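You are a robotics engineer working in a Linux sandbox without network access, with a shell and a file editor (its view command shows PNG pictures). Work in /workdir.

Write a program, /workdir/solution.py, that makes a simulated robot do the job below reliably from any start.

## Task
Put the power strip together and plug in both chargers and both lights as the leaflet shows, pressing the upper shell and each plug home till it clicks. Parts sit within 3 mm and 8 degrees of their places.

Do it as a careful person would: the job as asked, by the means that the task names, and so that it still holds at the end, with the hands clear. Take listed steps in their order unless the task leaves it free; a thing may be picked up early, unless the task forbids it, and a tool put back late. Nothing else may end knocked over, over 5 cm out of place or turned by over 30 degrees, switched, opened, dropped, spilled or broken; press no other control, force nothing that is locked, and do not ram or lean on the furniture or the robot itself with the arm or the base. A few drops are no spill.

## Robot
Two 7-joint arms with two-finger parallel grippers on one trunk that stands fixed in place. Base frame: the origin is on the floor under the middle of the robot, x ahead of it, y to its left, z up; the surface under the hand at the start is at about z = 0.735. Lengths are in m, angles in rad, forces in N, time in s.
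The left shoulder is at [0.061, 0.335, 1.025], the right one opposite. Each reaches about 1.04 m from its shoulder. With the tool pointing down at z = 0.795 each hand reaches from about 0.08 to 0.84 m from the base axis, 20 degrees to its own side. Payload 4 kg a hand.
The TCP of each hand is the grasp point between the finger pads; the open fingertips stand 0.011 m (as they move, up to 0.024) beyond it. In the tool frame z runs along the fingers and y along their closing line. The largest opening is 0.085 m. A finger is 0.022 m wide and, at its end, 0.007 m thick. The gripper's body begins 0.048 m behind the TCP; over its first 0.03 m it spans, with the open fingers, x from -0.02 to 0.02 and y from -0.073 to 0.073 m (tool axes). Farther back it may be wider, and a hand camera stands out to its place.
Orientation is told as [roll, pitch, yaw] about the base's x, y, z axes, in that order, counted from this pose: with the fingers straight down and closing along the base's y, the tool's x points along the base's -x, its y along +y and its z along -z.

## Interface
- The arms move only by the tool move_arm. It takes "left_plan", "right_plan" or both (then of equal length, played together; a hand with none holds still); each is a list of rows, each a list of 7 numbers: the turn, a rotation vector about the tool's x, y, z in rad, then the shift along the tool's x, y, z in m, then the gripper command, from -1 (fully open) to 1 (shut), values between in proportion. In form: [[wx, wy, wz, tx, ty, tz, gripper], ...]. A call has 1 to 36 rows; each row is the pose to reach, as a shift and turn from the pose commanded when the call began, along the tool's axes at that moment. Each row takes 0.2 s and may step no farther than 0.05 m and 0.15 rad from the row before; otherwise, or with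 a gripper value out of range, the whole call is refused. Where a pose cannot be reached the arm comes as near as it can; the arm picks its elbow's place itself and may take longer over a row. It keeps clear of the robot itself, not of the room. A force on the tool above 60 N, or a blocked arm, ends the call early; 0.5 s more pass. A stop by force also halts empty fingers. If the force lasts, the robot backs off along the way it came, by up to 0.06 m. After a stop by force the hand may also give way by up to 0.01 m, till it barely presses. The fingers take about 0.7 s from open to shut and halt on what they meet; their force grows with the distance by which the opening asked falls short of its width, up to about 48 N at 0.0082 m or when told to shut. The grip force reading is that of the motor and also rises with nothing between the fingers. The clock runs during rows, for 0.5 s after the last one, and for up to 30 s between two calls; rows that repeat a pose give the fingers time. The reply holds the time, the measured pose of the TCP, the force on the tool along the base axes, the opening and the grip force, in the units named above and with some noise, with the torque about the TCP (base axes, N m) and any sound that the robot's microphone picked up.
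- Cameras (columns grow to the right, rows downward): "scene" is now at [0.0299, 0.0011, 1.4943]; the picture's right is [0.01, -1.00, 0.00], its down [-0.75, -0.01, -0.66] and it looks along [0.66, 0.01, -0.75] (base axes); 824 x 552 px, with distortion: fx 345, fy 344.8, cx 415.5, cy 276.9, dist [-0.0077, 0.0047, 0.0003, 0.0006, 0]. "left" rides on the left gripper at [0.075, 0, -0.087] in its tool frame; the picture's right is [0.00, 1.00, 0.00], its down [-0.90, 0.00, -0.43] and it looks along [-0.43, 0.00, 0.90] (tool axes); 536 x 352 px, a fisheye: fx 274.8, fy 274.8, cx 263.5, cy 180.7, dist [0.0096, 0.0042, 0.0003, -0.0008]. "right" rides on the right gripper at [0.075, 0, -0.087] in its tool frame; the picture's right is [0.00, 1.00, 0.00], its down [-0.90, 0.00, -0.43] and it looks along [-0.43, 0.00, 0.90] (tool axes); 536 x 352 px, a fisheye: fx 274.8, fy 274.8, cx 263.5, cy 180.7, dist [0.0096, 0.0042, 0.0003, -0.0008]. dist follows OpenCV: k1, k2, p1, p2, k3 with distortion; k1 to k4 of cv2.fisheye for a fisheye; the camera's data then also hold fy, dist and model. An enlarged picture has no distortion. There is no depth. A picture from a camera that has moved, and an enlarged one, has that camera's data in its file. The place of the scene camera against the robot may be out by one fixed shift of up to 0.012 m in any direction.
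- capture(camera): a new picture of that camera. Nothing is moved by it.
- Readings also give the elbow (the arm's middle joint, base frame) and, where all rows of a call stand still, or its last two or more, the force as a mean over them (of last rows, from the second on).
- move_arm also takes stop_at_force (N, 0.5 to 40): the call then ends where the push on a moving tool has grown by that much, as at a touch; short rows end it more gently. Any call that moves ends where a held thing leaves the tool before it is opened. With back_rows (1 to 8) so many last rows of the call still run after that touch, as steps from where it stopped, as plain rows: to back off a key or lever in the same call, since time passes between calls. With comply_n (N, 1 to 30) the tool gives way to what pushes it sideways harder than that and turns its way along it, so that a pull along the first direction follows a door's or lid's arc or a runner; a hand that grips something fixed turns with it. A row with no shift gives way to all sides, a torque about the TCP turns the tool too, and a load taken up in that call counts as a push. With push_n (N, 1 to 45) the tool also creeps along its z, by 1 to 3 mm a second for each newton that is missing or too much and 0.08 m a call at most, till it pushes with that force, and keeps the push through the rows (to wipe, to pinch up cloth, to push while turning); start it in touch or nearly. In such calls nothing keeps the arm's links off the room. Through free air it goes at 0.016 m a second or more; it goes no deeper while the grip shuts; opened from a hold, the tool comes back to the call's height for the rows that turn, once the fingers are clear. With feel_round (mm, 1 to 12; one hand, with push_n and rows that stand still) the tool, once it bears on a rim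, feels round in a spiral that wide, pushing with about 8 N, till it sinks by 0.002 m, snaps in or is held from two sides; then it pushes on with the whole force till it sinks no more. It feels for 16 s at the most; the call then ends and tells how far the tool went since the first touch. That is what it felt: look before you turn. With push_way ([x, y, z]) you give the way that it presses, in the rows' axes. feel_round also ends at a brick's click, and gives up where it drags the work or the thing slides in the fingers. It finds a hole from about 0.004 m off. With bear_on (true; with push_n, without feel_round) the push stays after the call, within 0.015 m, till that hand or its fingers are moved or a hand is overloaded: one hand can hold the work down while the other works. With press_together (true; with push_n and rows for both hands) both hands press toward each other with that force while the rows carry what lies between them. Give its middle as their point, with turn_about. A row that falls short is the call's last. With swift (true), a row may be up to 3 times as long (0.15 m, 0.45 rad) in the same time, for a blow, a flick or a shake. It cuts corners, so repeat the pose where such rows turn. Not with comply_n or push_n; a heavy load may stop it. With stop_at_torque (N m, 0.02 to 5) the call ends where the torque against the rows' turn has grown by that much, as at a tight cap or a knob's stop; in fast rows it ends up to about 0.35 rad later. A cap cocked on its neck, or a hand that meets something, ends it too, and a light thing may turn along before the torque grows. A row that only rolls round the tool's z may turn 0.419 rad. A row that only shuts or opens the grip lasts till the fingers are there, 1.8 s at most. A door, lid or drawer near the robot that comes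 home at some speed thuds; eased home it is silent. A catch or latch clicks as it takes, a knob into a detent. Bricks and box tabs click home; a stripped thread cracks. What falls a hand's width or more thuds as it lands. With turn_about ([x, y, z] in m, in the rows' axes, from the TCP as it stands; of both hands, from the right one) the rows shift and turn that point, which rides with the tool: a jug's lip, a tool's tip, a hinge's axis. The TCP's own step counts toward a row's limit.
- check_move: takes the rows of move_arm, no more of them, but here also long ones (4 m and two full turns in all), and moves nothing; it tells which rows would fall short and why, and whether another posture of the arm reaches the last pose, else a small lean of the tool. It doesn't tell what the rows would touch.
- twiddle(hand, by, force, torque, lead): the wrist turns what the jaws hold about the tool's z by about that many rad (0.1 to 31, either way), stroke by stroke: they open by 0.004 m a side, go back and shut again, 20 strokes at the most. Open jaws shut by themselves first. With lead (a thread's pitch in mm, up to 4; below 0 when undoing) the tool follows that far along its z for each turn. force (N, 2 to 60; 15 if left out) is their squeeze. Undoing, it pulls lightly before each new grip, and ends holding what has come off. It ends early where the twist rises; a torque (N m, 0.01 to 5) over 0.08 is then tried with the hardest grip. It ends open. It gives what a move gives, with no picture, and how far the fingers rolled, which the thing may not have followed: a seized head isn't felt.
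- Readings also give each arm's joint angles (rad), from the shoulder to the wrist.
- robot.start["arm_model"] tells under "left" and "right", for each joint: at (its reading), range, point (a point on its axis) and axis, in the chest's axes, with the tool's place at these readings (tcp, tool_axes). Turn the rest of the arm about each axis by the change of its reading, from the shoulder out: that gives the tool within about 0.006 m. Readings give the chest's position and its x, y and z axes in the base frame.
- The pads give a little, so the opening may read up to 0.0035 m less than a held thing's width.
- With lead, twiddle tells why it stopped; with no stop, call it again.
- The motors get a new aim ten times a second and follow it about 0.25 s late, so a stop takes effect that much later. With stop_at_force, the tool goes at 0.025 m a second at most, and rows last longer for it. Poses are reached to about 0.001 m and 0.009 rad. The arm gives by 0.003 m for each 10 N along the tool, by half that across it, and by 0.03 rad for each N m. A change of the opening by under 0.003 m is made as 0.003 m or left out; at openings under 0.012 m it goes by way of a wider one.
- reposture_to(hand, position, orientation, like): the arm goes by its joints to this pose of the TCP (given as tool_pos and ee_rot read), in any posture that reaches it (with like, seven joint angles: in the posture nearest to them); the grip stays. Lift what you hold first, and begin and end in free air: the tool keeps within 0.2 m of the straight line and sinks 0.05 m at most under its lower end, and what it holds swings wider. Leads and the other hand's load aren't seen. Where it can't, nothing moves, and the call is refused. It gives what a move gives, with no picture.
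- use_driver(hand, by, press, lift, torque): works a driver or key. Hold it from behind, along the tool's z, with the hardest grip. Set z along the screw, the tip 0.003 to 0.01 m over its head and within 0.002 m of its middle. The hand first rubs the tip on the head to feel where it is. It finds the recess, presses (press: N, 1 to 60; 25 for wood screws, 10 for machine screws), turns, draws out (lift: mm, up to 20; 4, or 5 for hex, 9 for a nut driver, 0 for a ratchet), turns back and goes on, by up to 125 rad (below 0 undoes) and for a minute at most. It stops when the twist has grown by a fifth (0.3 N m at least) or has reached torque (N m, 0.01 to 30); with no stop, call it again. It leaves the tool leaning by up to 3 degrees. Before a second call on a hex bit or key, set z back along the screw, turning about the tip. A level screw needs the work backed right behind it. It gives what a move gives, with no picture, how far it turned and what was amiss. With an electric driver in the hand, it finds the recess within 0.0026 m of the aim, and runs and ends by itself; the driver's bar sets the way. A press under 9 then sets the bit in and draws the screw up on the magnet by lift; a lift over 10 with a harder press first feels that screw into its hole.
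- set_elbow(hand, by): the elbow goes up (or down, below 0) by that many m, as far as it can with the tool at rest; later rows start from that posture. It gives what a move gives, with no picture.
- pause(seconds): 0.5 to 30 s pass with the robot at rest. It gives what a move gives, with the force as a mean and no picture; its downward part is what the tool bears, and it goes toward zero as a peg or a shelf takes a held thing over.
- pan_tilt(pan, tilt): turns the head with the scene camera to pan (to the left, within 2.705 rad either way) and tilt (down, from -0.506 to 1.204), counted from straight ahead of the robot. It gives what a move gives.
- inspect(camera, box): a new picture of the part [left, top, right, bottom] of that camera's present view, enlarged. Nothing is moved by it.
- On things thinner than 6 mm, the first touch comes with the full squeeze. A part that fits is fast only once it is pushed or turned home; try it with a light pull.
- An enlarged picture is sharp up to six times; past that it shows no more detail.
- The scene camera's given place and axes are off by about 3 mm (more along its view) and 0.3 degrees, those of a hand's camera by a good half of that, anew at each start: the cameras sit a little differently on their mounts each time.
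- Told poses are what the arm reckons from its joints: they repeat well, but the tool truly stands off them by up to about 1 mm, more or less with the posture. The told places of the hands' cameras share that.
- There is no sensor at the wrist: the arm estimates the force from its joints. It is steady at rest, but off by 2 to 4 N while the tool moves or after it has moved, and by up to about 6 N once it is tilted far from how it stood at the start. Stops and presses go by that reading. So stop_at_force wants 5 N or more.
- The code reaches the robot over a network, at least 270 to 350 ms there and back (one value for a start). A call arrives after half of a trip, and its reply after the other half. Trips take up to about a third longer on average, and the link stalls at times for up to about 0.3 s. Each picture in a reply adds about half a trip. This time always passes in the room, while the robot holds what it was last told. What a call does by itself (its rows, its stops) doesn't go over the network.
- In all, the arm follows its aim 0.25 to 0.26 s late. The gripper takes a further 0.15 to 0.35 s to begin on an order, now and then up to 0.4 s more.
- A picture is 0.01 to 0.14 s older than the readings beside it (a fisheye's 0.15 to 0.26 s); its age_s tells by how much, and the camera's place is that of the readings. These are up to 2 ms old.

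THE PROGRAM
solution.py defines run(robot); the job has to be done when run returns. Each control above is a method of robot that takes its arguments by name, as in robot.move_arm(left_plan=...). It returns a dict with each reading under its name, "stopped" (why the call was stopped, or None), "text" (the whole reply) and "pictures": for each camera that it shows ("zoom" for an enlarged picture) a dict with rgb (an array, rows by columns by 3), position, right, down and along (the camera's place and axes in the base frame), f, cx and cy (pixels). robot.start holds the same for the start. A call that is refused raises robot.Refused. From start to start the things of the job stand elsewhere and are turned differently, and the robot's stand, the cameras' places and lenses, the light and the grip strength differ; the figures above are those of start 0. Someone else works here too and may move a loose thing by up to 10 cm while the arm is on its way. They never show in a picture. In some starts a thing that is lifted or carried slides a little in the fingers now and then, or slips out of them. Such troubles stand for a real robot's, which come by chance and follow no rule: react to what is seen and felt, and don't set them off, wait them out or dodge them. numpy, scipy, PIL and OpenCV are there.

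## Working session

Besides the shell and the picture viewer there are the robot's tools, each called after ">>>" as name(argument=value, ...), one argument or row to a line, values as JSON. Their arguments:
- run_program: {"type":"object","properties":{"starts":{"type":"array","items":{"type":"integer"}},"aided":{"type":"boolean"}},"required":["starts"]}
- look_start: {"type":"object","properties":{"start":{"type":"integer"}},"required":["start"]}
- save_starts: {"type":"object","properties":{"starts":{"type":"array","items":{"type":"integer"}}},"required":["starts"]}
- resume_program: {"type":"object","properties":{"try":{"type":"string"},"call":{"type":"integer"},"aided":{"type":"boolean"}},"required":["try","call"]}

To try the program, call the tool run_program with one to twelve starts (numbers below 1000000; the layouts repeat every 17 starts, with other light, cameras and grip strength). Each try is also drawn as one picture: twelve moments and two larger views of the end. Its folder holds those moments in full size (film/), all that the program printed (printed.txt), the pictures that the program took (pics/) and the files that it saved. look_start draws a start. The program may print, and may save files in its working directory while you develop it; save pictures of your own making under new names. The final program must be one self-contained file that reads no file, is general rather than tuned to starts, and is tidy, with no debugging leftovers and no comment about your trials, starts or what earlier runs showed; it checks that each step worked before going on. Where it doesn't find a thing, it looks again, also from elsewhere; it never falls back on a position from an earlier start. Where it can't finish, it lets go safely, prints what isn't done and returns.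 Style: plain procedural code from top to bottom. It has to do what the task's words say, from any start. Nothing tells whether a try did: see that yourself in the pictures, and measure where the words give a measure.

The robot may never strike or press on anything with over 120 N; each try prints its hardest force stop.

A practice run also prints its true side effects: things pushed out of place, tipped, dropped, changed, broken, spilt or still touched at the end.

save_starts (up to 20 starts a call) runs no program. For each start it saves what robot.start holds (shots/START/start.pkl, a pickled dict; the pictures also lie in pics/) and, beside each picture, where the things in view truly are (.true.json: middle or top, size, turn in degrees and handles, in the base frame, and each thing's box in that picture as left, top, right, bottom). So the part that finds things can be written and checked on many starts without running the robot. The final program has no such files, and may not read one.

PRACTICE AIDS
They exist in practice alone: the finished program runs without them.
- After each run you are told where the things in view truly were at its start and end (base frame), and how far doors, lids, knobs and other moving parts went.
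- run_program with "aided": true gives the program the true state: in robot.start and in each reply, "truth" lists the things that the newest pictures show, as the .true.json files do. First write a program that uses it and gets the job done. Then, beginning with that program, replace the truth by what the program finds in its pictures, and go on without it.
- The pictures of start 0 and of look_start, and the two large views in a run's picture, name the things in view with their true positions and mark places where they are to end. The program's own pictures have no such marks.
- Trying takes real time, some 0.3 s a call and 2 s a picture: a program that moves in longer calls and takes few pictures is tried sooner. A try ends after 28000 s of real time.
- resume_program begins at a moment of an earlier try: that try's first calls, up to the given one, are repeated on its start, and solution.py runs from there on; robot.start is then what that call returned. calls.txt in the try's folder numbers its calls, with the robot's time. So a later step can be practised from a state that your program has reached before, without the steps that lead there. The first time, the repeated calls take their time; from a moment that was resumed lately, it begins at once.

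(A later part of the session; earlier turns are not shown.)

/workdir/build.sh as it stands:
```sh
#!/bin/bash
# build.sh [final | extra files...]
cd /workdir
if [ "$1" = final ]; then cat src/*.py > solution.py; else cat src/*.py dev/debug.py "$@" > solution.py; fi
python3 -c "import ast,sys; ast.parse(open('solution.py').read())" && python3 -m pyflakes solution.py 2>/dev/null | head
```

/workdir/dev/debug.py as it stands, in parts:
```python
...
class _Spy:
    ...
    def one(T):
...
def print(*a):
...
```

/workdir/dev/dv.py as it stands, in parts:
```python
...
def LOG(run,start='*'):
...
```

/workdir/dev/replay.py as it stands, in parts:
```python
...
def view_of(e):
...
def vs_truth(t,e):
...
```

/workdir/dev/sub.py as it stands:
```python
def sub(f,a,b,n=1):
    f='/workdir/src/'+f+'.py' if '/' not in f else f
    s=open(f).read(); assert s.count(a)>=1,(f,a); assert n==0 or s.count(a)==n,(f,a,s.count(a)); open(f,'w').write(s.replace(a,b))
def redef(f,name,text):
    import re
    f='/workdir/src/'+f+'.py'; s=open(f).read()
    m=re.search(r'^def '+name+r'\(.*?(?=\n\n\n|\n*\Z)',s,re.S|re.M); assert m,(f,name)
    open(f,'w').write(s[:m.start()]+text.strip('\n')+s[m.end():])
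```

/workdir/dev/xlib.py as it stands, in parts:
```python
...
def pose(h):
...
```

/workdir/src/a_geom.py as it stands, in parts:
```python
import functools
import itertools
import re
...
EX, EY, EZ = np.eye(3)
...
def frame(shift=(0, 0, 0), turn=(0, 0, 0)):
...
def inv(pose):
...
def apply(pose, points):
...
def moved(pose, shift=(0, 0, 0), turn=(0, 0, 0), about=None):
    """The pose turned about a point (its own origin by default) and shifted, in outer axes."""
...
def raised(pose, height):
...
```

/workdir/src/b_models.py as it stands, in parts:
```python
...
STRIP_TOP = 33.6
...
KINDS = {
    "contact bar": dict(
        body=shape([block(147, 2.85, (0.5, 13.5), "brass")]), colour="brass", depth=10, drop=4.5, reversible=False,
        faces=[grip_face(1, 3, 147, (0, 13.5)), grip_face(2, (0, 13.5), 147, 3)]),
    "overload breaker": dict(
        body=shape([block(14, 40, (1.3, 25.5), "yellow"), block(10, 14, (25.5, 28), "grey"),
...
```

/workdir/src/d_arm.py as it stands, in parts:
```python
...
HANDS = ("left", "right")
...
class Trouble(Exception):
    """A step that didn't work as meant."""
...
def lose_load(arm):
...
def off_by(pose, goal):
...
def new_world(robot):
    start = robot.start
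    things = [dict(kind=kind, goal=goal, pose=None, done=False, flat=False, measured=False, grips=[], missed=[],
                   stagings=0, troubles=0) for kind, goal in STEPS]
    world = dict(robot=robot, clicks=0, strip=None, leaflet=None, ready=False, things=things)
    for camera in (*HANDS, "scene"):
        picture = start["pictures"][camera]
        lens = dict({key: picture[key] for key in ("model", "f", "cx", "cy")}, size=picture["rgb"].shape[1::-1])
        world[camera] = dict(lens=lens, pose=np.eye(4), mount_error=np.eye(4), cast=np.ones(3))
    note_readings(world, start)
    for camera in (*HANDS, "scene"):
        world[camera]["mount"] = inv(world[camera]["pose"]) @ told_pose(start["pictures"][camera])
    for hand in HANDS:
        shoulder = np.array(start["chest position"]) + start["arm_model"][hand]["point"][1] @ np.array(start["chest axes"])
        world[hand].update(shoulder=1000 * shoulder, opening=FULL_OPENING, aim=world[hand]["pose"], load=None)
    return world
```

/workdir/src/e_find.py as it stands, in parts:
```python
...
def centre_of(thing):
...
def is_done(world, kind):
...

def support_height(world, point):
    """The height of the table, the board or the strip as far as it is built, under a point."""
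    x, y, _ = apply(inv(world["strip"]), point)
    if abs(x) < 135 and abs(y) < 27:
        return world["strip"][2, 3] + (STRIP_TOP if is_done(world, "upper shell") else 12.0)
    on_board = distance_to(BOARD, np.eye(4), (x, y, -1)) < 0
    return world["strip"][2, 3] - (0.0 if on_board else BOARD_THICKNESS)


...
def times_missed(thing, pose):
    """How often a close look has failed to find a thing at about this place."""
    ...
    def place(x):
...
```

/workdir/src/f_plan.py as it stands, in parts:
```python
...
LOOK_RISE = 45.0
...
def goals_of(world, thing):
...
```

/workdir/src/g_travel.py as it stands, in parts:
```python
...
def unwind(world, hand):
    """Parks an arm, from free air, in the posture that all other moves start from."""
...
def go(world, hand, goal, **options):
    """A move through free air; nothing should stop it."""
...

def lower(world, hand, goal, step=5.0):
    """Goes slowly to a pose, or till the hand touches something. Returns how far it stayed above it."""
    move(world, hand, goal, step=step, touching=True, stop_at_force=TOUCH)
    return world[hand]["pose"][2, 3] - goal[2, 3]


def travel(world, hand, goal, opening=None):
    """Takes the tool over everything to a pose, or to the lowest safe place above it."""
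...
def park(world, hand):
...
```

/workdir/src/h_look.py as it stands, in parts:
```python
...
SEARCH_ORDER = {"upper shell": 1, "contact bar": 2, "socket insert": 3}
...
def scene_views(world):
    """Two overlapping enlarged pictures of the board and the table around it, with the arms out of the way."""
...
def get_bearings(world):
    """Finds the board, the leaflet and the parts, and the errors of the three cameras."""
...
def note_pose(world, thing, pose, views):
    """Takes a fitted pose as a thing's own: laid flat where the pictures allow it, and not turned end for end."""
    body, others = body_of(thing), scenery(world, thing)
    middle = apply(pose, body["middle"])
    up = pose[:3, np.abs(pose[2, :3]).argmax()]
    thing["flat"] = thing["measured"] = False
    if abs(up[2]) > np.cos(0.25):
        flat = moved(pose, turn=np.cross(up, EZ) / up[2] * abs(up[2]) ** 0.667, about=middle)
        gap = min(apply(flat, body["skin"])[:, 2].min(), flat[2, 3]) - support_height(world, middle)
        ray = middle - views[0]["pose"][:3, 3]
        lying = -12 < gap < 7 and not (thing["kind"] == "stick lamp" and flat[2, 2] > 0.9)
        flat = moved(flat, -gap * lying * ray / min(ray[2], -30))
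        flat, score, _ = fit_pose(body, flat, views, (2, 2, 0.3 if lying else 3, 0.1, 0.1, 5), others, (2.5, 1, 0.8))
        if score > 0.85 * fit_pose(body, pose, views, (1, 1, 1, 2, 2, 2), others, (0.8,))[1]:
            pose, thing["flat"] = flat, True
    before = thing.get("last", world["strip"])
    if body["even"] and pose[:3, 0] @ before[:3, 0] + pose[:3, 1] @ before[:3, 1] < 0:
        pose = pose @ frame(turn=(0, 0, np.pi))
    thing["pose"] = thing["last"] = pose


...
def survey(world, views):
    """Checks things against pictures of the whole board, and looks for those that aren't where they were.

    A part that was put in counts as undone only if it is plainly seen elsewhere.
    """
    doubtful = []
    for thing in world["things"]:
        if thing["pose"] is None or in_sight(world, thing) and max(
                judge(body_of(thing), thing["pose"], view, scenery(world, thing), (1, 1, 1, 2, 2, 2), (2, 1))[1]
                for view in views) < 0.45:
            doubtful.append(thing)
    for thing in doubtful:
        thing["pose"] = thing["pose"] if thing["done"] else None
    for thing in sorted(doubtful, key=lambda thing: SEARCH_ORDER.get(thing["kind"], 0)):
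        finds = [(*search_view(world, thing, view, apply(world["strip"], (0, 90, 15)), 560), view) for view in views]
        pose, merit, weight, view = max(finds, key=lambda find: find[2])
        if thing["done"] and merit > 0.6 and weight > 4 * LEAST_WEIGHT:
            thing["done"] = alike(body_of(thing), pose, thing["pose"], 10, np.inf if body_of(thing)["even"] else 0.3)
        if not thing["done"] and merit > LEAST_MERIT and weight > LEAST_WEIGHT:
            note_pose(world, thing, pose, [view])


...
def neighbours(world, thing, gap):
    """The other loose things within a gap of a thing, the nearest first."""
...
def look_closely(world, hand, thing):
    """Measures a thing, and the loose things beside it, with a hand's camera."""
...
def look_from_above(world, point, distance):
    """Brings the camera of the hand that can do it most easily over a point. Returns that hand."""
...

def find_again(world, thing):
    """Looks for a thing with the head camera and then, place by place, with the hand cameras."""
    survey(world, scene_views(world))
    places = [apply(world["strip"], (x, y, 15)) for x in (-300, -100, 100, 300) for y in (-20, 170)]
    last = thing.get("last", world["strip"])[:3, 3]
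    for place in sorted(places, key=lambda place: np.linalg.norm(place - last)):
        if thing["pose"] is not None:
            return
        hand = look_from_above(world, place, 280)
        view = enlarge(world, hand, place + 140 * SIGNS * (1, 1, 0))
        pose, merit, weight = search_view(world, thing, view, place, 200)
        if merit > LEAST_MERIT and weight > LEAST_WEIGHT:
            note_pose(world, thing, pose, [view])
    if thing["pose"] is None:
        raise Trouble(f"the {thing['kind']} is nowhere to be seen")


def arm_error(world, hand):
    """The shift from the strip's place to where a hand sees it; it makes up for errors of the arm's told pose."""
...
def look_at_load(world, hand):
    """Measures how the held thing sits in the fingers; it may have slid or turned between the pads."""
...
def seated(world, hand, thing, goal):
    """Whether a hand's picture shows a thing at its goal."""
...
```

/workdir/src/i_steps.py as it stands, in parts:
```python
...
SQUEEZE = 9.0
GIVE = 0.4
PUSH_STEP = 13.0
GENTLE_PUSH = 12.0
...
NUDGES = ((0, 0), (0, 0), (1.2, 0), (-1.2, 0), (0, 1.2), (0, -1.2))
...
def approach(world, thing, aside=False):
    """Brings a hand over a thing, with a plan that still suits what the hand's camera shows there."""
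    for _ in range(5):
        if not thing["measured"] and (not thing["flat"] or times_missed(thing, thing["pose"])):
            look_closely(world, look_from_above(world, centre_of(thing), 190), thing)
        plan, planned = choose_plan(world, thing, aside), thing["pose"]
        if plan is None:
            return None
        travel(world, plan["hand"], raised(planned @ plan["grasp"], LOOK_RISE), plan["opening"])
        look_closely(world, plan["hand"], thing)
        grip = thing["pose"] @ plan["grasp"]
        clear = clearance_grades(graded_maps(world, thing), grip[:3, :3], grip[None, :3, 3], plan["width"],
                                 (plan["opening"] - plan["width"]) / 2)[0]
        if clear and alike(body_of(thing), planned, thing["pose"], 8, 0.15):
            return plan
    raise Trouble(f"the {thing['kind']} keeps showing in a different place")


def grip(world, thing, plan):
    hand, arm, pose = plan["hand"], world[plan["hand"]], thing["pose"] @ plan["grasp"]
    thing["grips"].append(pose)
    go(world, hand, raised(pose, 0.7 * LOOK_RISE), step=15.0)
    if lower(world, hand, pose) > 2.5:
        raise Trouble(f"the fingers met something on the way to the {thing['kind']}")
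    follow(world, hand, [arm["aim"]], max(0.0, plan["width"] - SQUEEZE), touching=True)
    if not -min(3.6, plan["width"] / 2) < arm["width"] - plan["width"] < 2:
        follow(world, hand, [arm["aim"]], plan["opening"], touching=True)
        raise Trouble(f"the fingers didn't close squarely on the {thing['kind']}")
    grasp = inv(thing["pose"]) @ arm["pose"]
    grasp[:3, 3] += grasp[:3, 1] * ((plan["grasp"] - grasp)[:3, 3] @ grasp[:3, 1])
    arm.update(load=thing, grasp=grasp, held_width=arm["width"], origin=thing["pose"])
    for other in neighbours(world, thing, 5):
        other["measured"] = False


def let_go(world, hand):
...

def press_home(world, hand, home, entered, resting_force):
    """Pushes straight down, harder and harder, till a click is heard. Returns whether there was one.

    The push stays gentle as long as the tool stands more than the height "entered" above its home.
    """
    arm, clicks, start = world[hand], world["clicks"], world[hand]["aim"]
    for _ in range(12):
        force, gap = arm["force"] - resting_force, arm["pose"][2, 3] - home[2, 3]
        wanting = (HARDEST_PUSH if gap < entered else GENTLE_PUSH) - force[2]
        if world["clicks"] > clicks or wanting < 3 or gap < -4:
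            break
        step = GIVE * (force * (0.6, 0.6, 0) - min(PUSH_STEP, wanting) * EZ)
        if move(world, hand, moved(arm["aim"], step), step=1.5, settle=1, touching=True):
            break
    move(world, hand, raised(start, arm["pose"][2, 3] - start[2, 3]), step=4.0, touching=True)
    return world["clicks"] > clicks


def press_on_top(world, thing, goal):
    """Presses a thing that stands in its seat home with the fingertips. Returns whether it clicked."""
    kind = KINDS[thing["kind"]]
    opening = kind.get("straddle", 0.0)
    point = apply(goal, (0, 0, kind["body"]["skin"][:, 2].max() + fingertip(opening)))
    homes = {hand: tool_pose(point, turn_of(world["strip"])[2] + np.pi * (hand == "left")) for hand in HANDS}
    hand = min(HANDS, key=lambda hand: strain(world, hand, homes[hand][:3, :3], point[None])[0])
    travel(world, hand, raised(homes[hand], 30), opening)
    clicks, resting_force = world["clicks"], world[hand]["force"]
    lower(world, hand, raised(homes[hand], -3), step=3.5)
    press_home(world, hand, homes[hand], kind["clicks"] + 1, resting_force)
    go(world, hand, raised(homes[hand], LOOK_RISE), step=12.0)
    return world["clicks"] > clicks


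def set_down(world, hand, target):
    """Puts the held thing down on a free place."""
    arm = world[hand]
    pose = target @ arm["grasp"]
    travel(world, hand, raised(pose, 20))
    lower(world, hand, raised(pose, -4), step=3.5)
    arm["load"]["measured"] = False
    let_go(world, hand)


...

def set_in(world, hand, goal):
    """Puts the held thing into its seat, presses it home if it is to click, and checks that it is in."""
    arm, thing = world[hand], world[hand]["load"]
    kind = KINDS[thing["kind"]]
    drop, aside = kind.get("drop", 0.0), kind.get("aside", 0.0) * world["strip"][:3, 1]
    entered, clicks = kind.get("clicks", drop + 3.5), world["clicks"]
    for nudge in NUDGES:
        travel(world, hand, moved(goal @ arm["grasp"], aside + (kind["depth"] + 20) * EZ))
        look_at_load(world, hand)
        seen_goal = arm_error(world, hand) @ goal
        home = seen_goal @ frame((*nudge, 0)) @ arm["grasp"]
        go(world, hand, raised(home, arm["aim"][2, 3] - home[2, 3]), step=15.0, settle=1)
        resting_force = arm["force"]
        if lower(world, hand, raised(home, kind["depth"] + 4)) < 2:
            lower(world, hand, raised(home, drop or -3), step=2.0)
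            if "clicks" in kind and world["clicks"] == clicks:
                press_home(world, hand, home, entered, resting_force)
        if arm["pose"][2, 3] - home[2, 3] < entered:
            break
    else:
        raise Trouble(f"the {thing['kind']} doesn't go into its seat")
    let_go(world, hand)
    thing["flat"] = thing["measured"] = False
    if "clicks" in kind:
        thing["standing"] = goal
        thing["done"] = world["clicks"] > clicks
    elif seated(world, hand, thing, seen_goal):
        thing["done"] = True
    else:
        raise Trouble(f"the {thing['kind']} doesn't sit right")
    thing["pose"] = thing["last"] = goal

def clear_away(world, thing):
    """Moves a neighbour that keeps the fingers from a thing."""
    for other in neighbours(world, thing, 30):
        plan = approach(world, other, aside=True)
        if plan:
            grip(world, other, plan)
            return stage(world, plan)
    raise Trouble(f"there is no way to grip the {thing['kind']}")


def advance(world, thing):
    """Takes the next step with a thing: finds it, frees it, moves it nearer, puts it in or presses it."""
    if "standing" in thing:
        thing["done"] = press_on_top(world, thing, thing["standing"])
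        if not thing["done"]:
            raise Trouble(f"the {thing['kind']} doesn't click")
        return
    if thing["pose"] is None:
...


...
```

```bash
cd /workdir && python3 - <<'EOF'
exec(open('dev/sub.py').read())
sub('d_arm','stagings=0, troubles=0)','stagings=0, tries=0)')
sub('h_look','key=lambda thing: SEARCH_ORDER.get(thing["kind"], 0))','key=lambda thing: (thing["done"], SEARCH_ORDER.get(thing["kind"], 0)))')
sub('e_find','''def support_height(world, point):
    """The height of the table, the board or the strip as far as it is built, under a point."""
    x, y, _ = apply(inv(world["strip"]), point)
    if abs(x) < 135 and abs(y) < 27:
        return world["strip"][2, 3] + (STRIP_TOP if is_done(world, "upper shell") else 12.0)
''','''def over_strip(world, point):
    return (np.abs(apply(inv(world["strip"]), point)[:2]) < (135, 27)).all()


def support_height(world, point):
    """The height of the table, the board or the strip as far as it is built, under a point."""
    if over_strip(world, point):
        return world["strip"][2, 3] + (STRIP_TOP if is_done(world, "upper shell") else 12.0)
    x, y, _ = apply(inv(world["strip"]), point)
''')
sub('h_look','''        lying = -12 < gap < 7 and not (thing["kind"] == "stick lamp" and flat[2, 2] > 0.9)''','''        in_holder = thing["kind"] == "stick lamp" and flat[2, 2] > 0.9
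        lying = -12 < gap < 7 and not in_holder and not over_strip(world, middle)''')
sub('h_look','''            pose, thing["flat"] = flat, True''','''            pose, thing["flat"] = flat, not over_strip(world, middle)''')
sub('h_look','''def find_again(''','''def make_sure_of(world, thing):
    """Looks at a thing from above, unless it has been measured or plainly lies flat."""
    if not thing["measured"] and (not thing["flat"] or times_missed(thing, thing["pose"])):
        look_closely(world, look_from_above(world, centre_of(thing), 190), thing)


def find_again(''')
sub('i_steps','''        if not thing["measured"] and (not thing["flat"] or times_missed(thing, thing["pose"])):
            look_closely(world, look_from_above(world, centre_of(thing), 190), thing)
''','')
sub('i_steps','''        plan = approach(world, other, aside=True)''','''        make_sure_of(world, other)
        plan = approach(world, other, aside=True)''')
sub('i_steps','''    for other in neighbours(world, thing, 5):''','''    thing.update(clicks=world["clicks"], measured=False)
    for other in neighbours(world, thing, 5):''')
redef('i_steps','set_down','''
def set_down(world, hand, target):
    """Lowers the held thing straight down till it rests, at about the target's height, and lets go."""
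    arm = world[hand]
    lower(world, hand, raised(arm["aim"], (target @ arm["grasp"] - arm["aim"])[2, 3] - 10), step=3.0)
    let_go(world, hand)
''')
redef('i_steps','stage','''
def stage(world, hand, target):
    """Moves the held thing to a free place."""
    arm, thing = world[hand], world[hand]["load"]
    travel(world, hand, raised(target @ arm["grasp"], 20))
    look_at_load(world, hand)
    go_over(world, hand, target @ arm["grasp"])
    set_down(world, hand, target)
    thing.update(flat=True, stagings=thing["stagings"] + 1)
''')
sub('g_travel','''def lower(''','''def go_over(world, hand, pose):
    """Brings the tool straight over a pose, at the height where it is."""
    go(world, hand, raised(pose, world[hand]["aim"][2, 3] - pose[2, 3]), step=15.0, settle=1)


def lower(''')
redef('i_steps','set_in','''
def set_in(world, hand, goal):
    """Puts the held thing into its seat and presses it home if it is to click. Returns whether it is surely in."""
    arm, thing = world[hand], world[hand]["load"]
    kind = KINDS[thing["kind"]]
    drop, aside = kind.get("drop", 0.0), kind.get("aside", 0.0) * world["strip"][:3, 1]
    entered = kind.get("clicks", drop + SEAT_SLACK)
    for nudge in NUDGES:
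        travel(world, hand, moved(goal @ arm["grasp"], aside + (kind["depth"] + 20) * EZ))
        look_at_load(world, hand)
        seen_goal = arm_error(world, hand) @ goal
        home = seen_goal @ frame((*nudge, 0)) @ arm["grasp"]
        go_over(world, hand, home)
        resting_force = arm["force"]
        if lower(world, hand, raised(home, kind["depth"] + 4)) < 2:
            lower(world, hand, raised(home, drop or -3), step=2.0)
            if "clicks" in kind and not clicked(world, thing):
                press_home(world, hand, home, entered, resting_force)
        if arm["pose"][2, 3] - home[2, 3] < entered:
            let_go(world, hand)
            thing["flat"] = False
            return clicked(world, thing) if "clicks" in kind else seated(world, hand, thing, seen_goal)
    raise Trouble(f"the {thing['kind']} doesn't go into its seat")
''')
sub('i_steps','return stage(world, plan)','return stage(world, plan["hand"], plan["target"])')
sub('i_steps','GIVE = 0.4\n','SEAT_SLACK = 3.5\nGIVE = 0.4\n')
sub('i_steps','''def press_home(''','''def clicked(world, thing):
    """Whether a click has been heard since the thing was last gripped."""
    return world["clicks"] > thing.get("clicks", np.inf)


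def press_home(''')
sub('i_steps','''    """Pushes straight down, harder and harder, till a click is heard. Returns whether there was one.
''','''    """Pushes straight down, harder and harder, till a click is heard.
''')
sub('i_steps','''step=4.0, touching=True)
    return world["clicks"] > clicks
''','''step=4.0, touching=True)
''')
sub('i_steps','''    """Presses a thing that stands in its seat home with the fingertips. Returns whether it clicked."""''','''    """Presses a thing that stands in its seat home with the fingertips."""''')
sub('i_steps','''    clicks, resting_force = world["clicks"], world[hand]["force"]
    lower(world, hand, raised(homes[hand], -3), step=3.5)
    press_home(world, hand, homes[hand], kind["clicks"] + 1, resting_force)
    go(world, hand, raised(homes[hand], LOOK_RISE), step=12.0)
    return world["clicks"] > clicks
''','''    thing["clicks"], resting_force = world["clicks"], world[hand]["force"]
    lower(world, hand, raised(homes[hand], -3), step=3.5)
    if not clicked(world, thing):
        press_home(world, hand, homes[hand], kind["clicks"] + 1, resting_force)
    go(world, hand, raised(homes[hand], LOOK_RISE), step=12.0)
    thing["measured"] = False
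    if not clicked(world, thing):
        raise Trouble(f"the {thing['kind']} doesn't click")
''')
s=open('src/i_steps.py').read()
s=s[:s.index('def advance(')]+'''def seat_under(world, thing):
    """The goal at which a thing already stands, if there is one; it may be yet to press home."""
    for goal in goals_of(world, thing):
        shift = (thing["pose"] - goal)[:3, 3]
        if (np.hypot(*shift[:2]) < 2.5 and -4 < shift[2] < KINDS[thing["kind"]].get("clicks", SEAT_SLACK)
                and off_by(thing["pose"], goal)[1] < 0.1):
            return goal
    return None


def advance(world, thing):
    """Takes the next step with a thing: frees it, moves it nearer or puts it in. Returns its goal once it is in."""
    if thing["pose"] is None:
        find_again(world, thing)
    make_sure_of(world, thing)
    goal = seat_under(world, thing)
    if goal is not None:
        if "clicks" in KINDS[thing["kind"]] and not clicked(world, thing):
            press_on_top(world, thing, goal)
        return goal
    plan = approach(world, thing)
    if plan is None:
        clear_away(world, thing)
        return None
    grip(world, thing, plan)
    if not plan["seated"]:
        stage(world, plan["hand"], plan["target"])
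        return None
    return plan["target"] if set_in(world, plan["hand"], plan["target"]) else None


def clear_hands(world):
    """Puts back what is still held, or puts it down where the hand is, and parks both arms."""
    for hand in HANDS:
        arm = world[hand]
        if arm["load"] and arm["width"] < arm["held_width"] - min(4, arm["held_width"] / 2):
            lose_load(arm)
        if arm["load"]:
            with contextlib.suppress(Trouble):
                travel(world, hand, raised(arm["origin"] @ arm["grasp"], 20))
        if arm["load"]:
            arm["load"]["flat"] = False
            set_down(world, hand, arm["origin"])
    for hand in HANDS:
        try:
            park(world, hand)
        except Trouble:
            unwind(world, hand)


# ---------------------------------------------------------------------------
# The job.
# ---------------------------------------------------------------------------

MOST_TRIES = 12
CHECKED_AFTER = ("charging module", "socket insert", "stick lamp")


def left_to_do(world):
    return [thing for thing in world["things"] if not thing["done"]]


def run(robot):
    world = new_world(robot)
    assemble(world)


def assemble(world):
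    robot = world["robot"]
    troubled = False
    while left_to_do(world) and left_to_do(world)[0]["tries"] < MOST_TRIES:
        thing = left_to_do(world)[0]
        thing["tries"] += 1
        try:
            if troubled:
                clear_hands(world)
            troubled = False
            if not world["ready"]:
                get_bearings(world)
            goal = advance(world, thing)
            if goal is not None:
                thing.update(pose=goal, last=goal, done=True)
                if thing["kind"] in CHECKED_AFTER and all(rest["kind"] != thing["kind"] for rest in left_to_do(world)):
                    survey(world, scene_views(world))
        except (Trouble, robot.Refused) as trouble:
            print("Trouble:", trouble)
            troubled = True
    try:
        clear_hands(world)
    except (Trouble, robot.Refused) as trouble:
        print("The hands aren't clear:", trouble)
    undone = ", ".join(thing["kind"] for thing in left_to_do(world))
    print(f"Not done: {undone}." if undone else "The power strip is together and all four plugs have clicked home.")
'''
open('src/i_steps.py','w').write(s)
sub('a_geom','import functools\n','import contextlib\nimport functools\n')
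EOF
./build.sh
python3 - <<'EOF'
exec(open('/workdir/dev/replay.py').read().split("if __name__")[0])
L=LOG(13,8)
for a,b in ((1,2),(30,31)):
    w=copy.deepcopy(L[b]['state'] if a>1 else L[9]['state'])
    for t in w['things']:
        t['missed']=[]; t['pose']=None if t['kind']=='night light' else t['pose']
    vs=[view_of(L[i]) for i in (a,b)]
    for v in vs: v['pose']=v['told']@w['scene']['mount_error']
    t0=time.time(); survey(w,vs); print([(t['kind'],vs_truth(t,L[b])) for t in w['things'] if t['kind']=='night light'],time.time()-t0)
EOF
```

```text
[('night light', 'err [ 0.8  1.2 -0. ] tilt 90/90')] 0.927783727645874
[('night light', 'err [ 0.9  1.2 -0. ] tilt 90/90')] 1.3160483837127686
```

>>> run_program(
  starts=[2,3,6,8,13,16],
  aided=true,
)

```text
start 2: the program ran to its end; ended at 483 s after 353 calls; force stops 0; side effects: none; picture: runs/014_start2/film.png
truly, at the start (base frame, m): brass contact bar middle [0.715, 0.055, 0.751], turned -90.0 degrees; brass contact bar middle [0.775, 0.055, 0.751], turned -90.0 degrees; overload breaker middle [0.58, 0.295, 0.76], turned -84.0 degrees; rocker module middle [0.59, 0.23, 0.761], turned -95.0 degrees; charging module middle [0.67, 0.285, 0.759], turned -86.0 degrees; socket insert middle [0.76, 0.28, 0.759], turned -87.0 degrees; socket insert middle [0.75, 0.2, 0.759], turned -96.0 degrees; socket insert middle [0.628, -0.292, 0.759], turned 28.0 degrees; upper shell middle [0.67, 0.365, 0.759], turned 0.0 degrees; green travel charger middle [0.877, -0.3, 0.747], turned -65.0 degrees; pink travel charger middle [0.802, -0.352, 0.747], turned -39.0 degrees; orange night light middle [0.549, -0.25, 0.759], turned 118.0 degrees; purple stick lamp middle [0.75, -0.095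, 0.777], turned -90.0 degrees; lower shell middle [0.61, 0.04, 0.75], turned -90.0 degrees; blue work board middle [0.67, 0.04, 0.748], turned -90.0 degrees
truly, at the end (base frame, m): brass contact bar middle [0.601, 0.026, 0.755], turned -90.0 degrees; brass contact bar middle [0.62, 0.027, 0.755], turned -90.0 degrees; overload breaker middle [0.611, 0.143, 0.764], turned -90.0 degrees; rocker module middle [0.61, 0.115, 0.765], turned -90.0 degrees; charging module middle [0.611, -0.069, 0.763], turned -90.0 degrees; socket insert middle [0.611, 0.075, 0.763], turned -90.0 degrees; socket insert middle [0.611, 0.026, 0.763], turned -90.0 degrees; socket insert middle [0.61, -0.021, 0.763], turned 90.0 degrees; upper shell middle [0.611, 0.039, 0.763], turned -90.0 degrees; green travel charger middle [0.611, 0.075, 0.791], turned 90.0 degrees; pink travel charger middle [0.802, -0.352, 0.747], turned 46.0 degrees; orange night light middle [0.549, -0.25, 0.759], turned 119.0 degrees; purple stick lamp middle [0.75, -0.095, 0.777], turned -90.0 degrees
Trouble: there is no way to grip the pink charger
Trouble: there is no way to grip the pink charger
Trouble: there is no way to grip the pink charger
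Trouble: there is no way to grip the pink charger
Trouble: there is no way to grip the pink charger
Trouble: there is no way to grip the pink charger
Trouble: there is no way to grip the pink charger
Trouble: there is no way to grip the pink charger
Trouble: there is no way to grip the pink charger
Trouble: there is no way to grip the pink charger
Trouble: there is no way to grip the pink charger
Trouble: there is no way to grip the pink charger
Not done: pink charger, night light, stick lamp.

start 3: the program ran to its end; ended at 587 s after 295 calls; force stops 0; side effects: none; picture: runs/014_start3/film.png
truly, at the start (base frame, m): brass contact bar middle [0.715, 0.105, 0.751], turned -90.0 degrees; brass contact bar middle [0.775, 0.105, 0.751], turned -90.0 degrees; overload breaker middle [0.58, 0.345, 0.76], turned -84.0 degrees; rocker module middle [0.59, 0.28, 0.761], turned -95.0 degrees; charging module middle [0.67, 0.335, 0.759], turned -86.0 degrees; socket insert middle [0.76, 0.33, 0.759], turned -87.0 degrees; socket insert middle [0.75, 0.25, 0.759], turned -96.0 degrees; socket insert middle [0.823, -0.227, 0.754], turned -57.0 degrees; upper shell middle [0.67, 0.415, 0.759], turned 0.0 degrees; green travel charger middle [0.75, -0.17, 0.773], turned -90.0 degrees; pink travel charger middle [0.597, -0.23, 0.756], turned 33.0 degrees; orange night light middle [0.686, -0.254, 0.759], turned -31.0 degrees; purple stick lamp middle [0.75, -0.045, 0.777], turned -90.0 degrees; lower shell middle [0.61, 0.09, 0.75], turned -90.0 degrees; blue work board middle [0.67, 0.09, 0.748], turned -90.0 degrees
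truly, at the end (base frame, m): brass contact bar middle [0.6, 0.077, 0.755], turned -90.0 degrees; brass contact bar middle [0.62, 0.077, 0.755], turned -90.0 degrees; overload breaker middle [0.61, 0.195, 0.764], turned -90.0 degrees; rocker module middle [0.61, 0.168, 0.765], turned -90.0 degrees; charging module middle [0.61, -0.017, 0.763], turned -90.0 degrees; socket insert middle [0.61, 0.126, 0.763], turned -90.0 degrees; socket insert middle [0.611, 0.079, 0.763], turned -90.0 degrees; socket insert middle [0.61, 0.031, 0.763], turned 90.0 degrees; upper shell middle [0.61, 0.091, 0.763], turned -90.0 degrees; green travel charger middle [0.611, 0.127, 0.791], turned -90.0 degrees; pink travel charger middle [0.611, 0.079, 0.791], turned -90.0 degrees; orange night light middle [0.611, 0.031, 0.793], turned -90.0 degrees; purple stick lamp middle [0.61, -0.017, 0.798], turned -89.0 degrees
The power strip is together and all four plugs have clicked home.

start 6: the program ran to its end; ended at 593 s after 301 calls; force stops 0; side effects: none; picture: runs/014_start6/film.png
truly, at the start (base frame, m): brass contact bar middle [0.715, 0.005, 0.751], turned -90.0 degrees; brass contact bar middle [0.775, 0.005, 0.751], turned -90.0 degrees; overload breaker middle [0.58, 0.245, 0.76], turned -84.0 degrees; rocker module middle [0.59, 0.18, 0.761], turned -95.0 degrees; charging module middle [0.67, 0.235, 0.759], turned -86.0 degrees; socket insert middle [0.76, 0.23, 0.759], turned -87.0 degrees; socket insert middle [0.75, 0.15, 0.759], turned -96.0 degrees; socket insert middle [0.863, -0.413, 0.75], turned 130.0 degrees; upper shell middle [0.67, 0.315, 0.759], turned 0.0 degrees; green travel charger middle [0.688, -0.299, 0.756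], turned -49.0 degrees; pink travel charger middle [0.845, -0.277, 0.75], turned 1.0 degrees; orange night light middle [0.654, -0.359, 0.759], turned 103.0 degrees; purple stick lamp middle [0.75, -0.145, 0.777], turned -90.0 degrees; lower shell middle [0.61, -0.01, 0.75], turned -90.0 degrees; blue work board middle [0.67, -0.01, 0.748], turned -90.0 degrees
truly, at the end (base frame, m): brass contact bar middle [0.601, -0.022, 0.755], turned -90.0 degrees; brass contact bar middle [0.62, -0.022, 0.755], turned -90.0 degrees; overload breaker middle [0.61, 0.094, 0.764], turned -90.0 degrees; rocker module middle [0.61, 0.067, 0.765], turned -90.0 degrees; charging module middle [0.609, -0.118, 0.763], turned -90.0 degrees; socket insert middle [0.61, 0.026, 0.763], turned -90.0 degrees; socket insert middle [0.61, -0.022, 0.763], turned -90.0 degrees; socket insert middle [0.61, -0.07, 0.763], turned 90.0 degrees; upper shell middle [0.61, -0.01, 0.763], turned -90.0 degrees; green travel charger middle [0.707, -0.295, 0.756], turned -154.0 degrees; pink travel charger middle [0.845, -0.277, 0.75], turned 1.0 degrees; orange night light middle [0.654, -0.359, 0.759], turned 103.0 degrees; purple stick lamp middle [0.75, -0.145, 0.777], turned -90.0 degrees
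Trouble: the green charger isn't where it was
Trouble: the green charger isn't where it was
Trouble: the fingers didn't close squarely on the green charger
Trouble: the green charger isn't where it was
Trouble: the green charger isn't where it was
Trouble: the fingers didn't close squarely on the green charger
Trouble: the fingers didn't close squarely on the green charger
Trouble: the fingers didn't close squarely on the green charger
Trouble: the fingers didn't close squarely on the green charger
Trouble: the fingers didn't close squarely on the green charger
Trouble: the fingers didn't close squarely on the green charger
Trouble: the fingers met something on the way to the green charger
Not done: green charger, pink charger, night light, stick lamp.

start 8: the program ran to its end; ended at 536 s after 298 calls; force stops 0; side effects: none; picture: runs/014_start8/film.png
truly, at the start (base frame, m): brass contact bar middle [0.715, 0.055, 0.751], turned -90.0 degrees; brass contact bar middle [0.775, 0.055, 0.751], turned -90.0 degrees; overload breaker middle [0.58, 0.295, 0.76], turned -84.0 degrees; rocker module middle [0.59, 0.23, 0.761], turned -95.0 degrees; charging module middle [0.67, 0.285, 0.759], turned -86.0 degrees; socket insert middle [0.76, 0.28, 0.759], turned -87.0 degrees; socket insert middle [0.75, 0.2, 0.759], turned -96.0 degrees; socket insert middle [0.61, -0.175, 0.759], turned -82.0 degrees; upper shell middle [0.67, 0.365, 0.759], turned 0.0 degrees; green travel charger middle [0.596, -0.257, 0.756], turned 6.0 degrees; pink travel charger middle [0.742, -0.318, 0.756], turned -94.0 degrees; orange night light middle [0.646, -0.236, 0.759], turned -120.0 degrees; purple stick lamp middle [0.75, -0.095, 0.777], turned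 -90.0 degrees; lower shell middle [0.61, 0.04, 0.75], turned -90.0 degrees; blue work board middle [0.67, 0.04, 0.748], turned -90.0 degrees; teal pyjama shorts middle [0.735, 0.12, 0.635], its own corners (two of the hem, then the upper outer ends) [[0.497, 0.437, 0.639], [0.497, -0.198, 0.639], [0.977, -0.079, 0.639], [0.976, 0.314, 0.644]], the middle of its top edge [0.977, 0.12, 0.635], 100% lying open
truly, at the end (base frame, m): brass contact bar middle [0.6, 0.027, 0.755], turned -90.0 degrees; brass contact bar middle [0.619, 0.028, 0.755], turned -90.0 degrees; overload breaker middle [0.61, 0.144, 0.764], turned -90.0 degrees; rocker module middle [0.609, 0.117, 0.765], turned -90.0 degrees; charging module middle [0.61, -0.068, 0.763], turned -90.0 degrees; socket insert middle [0.61, 0.076, 0.763], turned -90.0 degrees; socket insert middle [0.61, 0.028, 0.763], turned -90.0 degrees; socket insert middle [0.611, -0.02, 0.763], turned -90.0 degrees; upper shell middle [0.61, 0.04, 0.763], turned -90.0 degrees; green travel charger middle [0.611, 0.076, 0.791], turned 90.0 degrees; pink travel charger middle [0.611, 0.028, 0.791], turned -90.0 degrees; orange night light middle [0.612, -0.02, 0.793], turned -90.0 degrees; purple stick lamp middle [0.61, -0.068, 0.798], turned -90.0 degrees
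Trouble: the contact bar slipped out of the fingers
The power strip is together and all four plugs have clicked home.

start 13: the program ran to its end; ended at 528 s after 271 calls; force stops 0; side effects: none; picture: runs/014_start13/film.png
truly, at the start (base frame, m): brass contact bar middle [0.715, 0.055, 0.751], turned -90.0 degrees; brass contact bar middle [0.775, 0.055, 0.751], turned -90.0 degrees; overload breaker middle [0.58, 0.295, 0.76], turned -84.0 degrees; rocker module middle [0.59, 0.23, 0.761], turned -95.0 degrees; charging module middle [0.67, 0.285, 0.759], turned -86.0 degrees; socket insert middle [0.76, 0.28, 0.759], turned -87.0 degrees; socket insert middle [0.75, 0.2, 0.759], turned -96.0 degrees; socket insert middle [0.626, -0.271, 0.759], turned 179.0 degrees; upper shell middle [0.67, 0.365, 0.759], turned 0.0 degrees; green travel charger middle [0.75, -0.22, 0.773], turned -90.0 degrees; pink travel charger middle [0.558, -0.235, 0.756], turned -58.0 degrees; orange night light middle [0.8, -0.254, 0.759], turned -163.0 degrees; purple stick lamp middle [0.75, -0.095, 0.777], turned -90.0 degrees; lower shell middle [0.61, 0.04, 0.75], turned -90.0 degrees; blue work board middle [0.67, 0.04, 0.748], turned -90.0 degrees
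truly, at the end (base frame, m): brass contact bar middle [0.6, 0.027, 0.755], turned -90.0 degrees; brass contact bar middle [0.619, 0.029, 0.755], turned -90.0 degrees; overload breaker middle [0.61, 0.144, 0.764], turned -90.0 degrees; rocker module middle [0.61, 0.118, 0.765], turned -90.0 degrees; charging module middle [0.609, -0.068, 0.763], turned -90.0 degrees; socket insert middle [0.61, 0.076, 0.763], turned -90.0 degrees; socket insert middle [0.61, 0.029, 0.763], turned -90.0 degrees; socket insert middle [0.609, -0.02, 0.763], turned -90.0 degrees; upper shell middle [0.61, 0.04, 0.763], turned -90.0 degrees; green travel charger middle [0.611, 0.076, 0.79], turned -90.0 degrees; pink travel charger middle [0.61, 0.028, 0.791], turned -90.0 degrees; orange night light middle [0.61, -0.02, 0.793], turned -90.0 degrees; purple stick lamp middle [0.609, -0.068, 0.798], turned -90.0 degrees
The power strip is together and all four plugs have clicked home.

start 16: the program ran to its end; ended at 576 s after 291 calls; force stops 0; side effects: none; picture: runs/014_start16/film.png
truly, at the start (base frame, m): brass contact bar middle [0.715, 0.005, 0.751], turned -90.0 degrees; brass contact bar middle [0.775, 0.005, 0.751], turned -90.0 degrees; overload breaker middle [0.58, 0.245, 0.76], turned -84.0 degrees; rocker module middle [0.59, 0.18, 0.761], turned -95.0 degrees; charging module middle [0.67, 0.235, 0.759], turned -86.0 degrees; socket insert middle [0.76, 0.23, 0.759], turned -87.0 degrees; socket insert middle [0.75, 0.15, 0.759], turned -96.0 degrees; socket insert middle [0.675, -0.369, 0.759], turned -139.0 degrees; upper shell middle [0.67, 0.315, 0.759], turned 0.0 degrees; green travel charger middle [0.656, -0.31, 0.756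], turned -39.0 degrees; pink travel charger middle [0.769, -0.42, 0.747], turned 99.0 degrees; orange night light middle [0.799, -0.32, 0.759], turned -97.0 degrees; purple stick lamp middle [0.75, -0.145, 0.777], turned -90.0 degrees; lower shell middle [0.61, -0.01, 0.75], turned -90.0 degrees; blue work board middle [0.67, -0.01, 0.748], turned -90.0 degrees
truly, at the end (base frame, m): brass contact bar middle [0.6, -0.022, 0.755], turned -90.0 degrees; brass contact bar middle [0.619, -0.022, 0.755], turned -90.0 degrees; overload breaker middle [0.61, 0.094, 0.764], turned -90.0 degrees; rocker module middle [0.61, 0.067, 0.765], turned -90.0 degrees; charging module middle [0.61, -0.118, 0.763], turned -90.0 degrees; socket insert middle [0.61, 0.026, 0.763], turned -90.0 degrees; socket insert middle [0.61, -0.022, 0.763], turned -90.0 degrees; socket insert middle [0.611, -0.07, 0.763], turned -90.0 degrees; upper shell middle [0.61, -0.01, 0.763], turned -90.0 degrees; green travel charger middle [0.611, 0.026, 0.791], turned -90.0 degrees; pink travel charger middle [0.611, -0.022, 0.791], turned -90.0 degrees; orange night light middle [0.611, -0.07, 0.793], turned -90.0 degrees; purple stick lamp middle [0.611, -0.118, 0.797], turned -90.0 degrees
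The power strip is together and all four plugs have clicked home.
```

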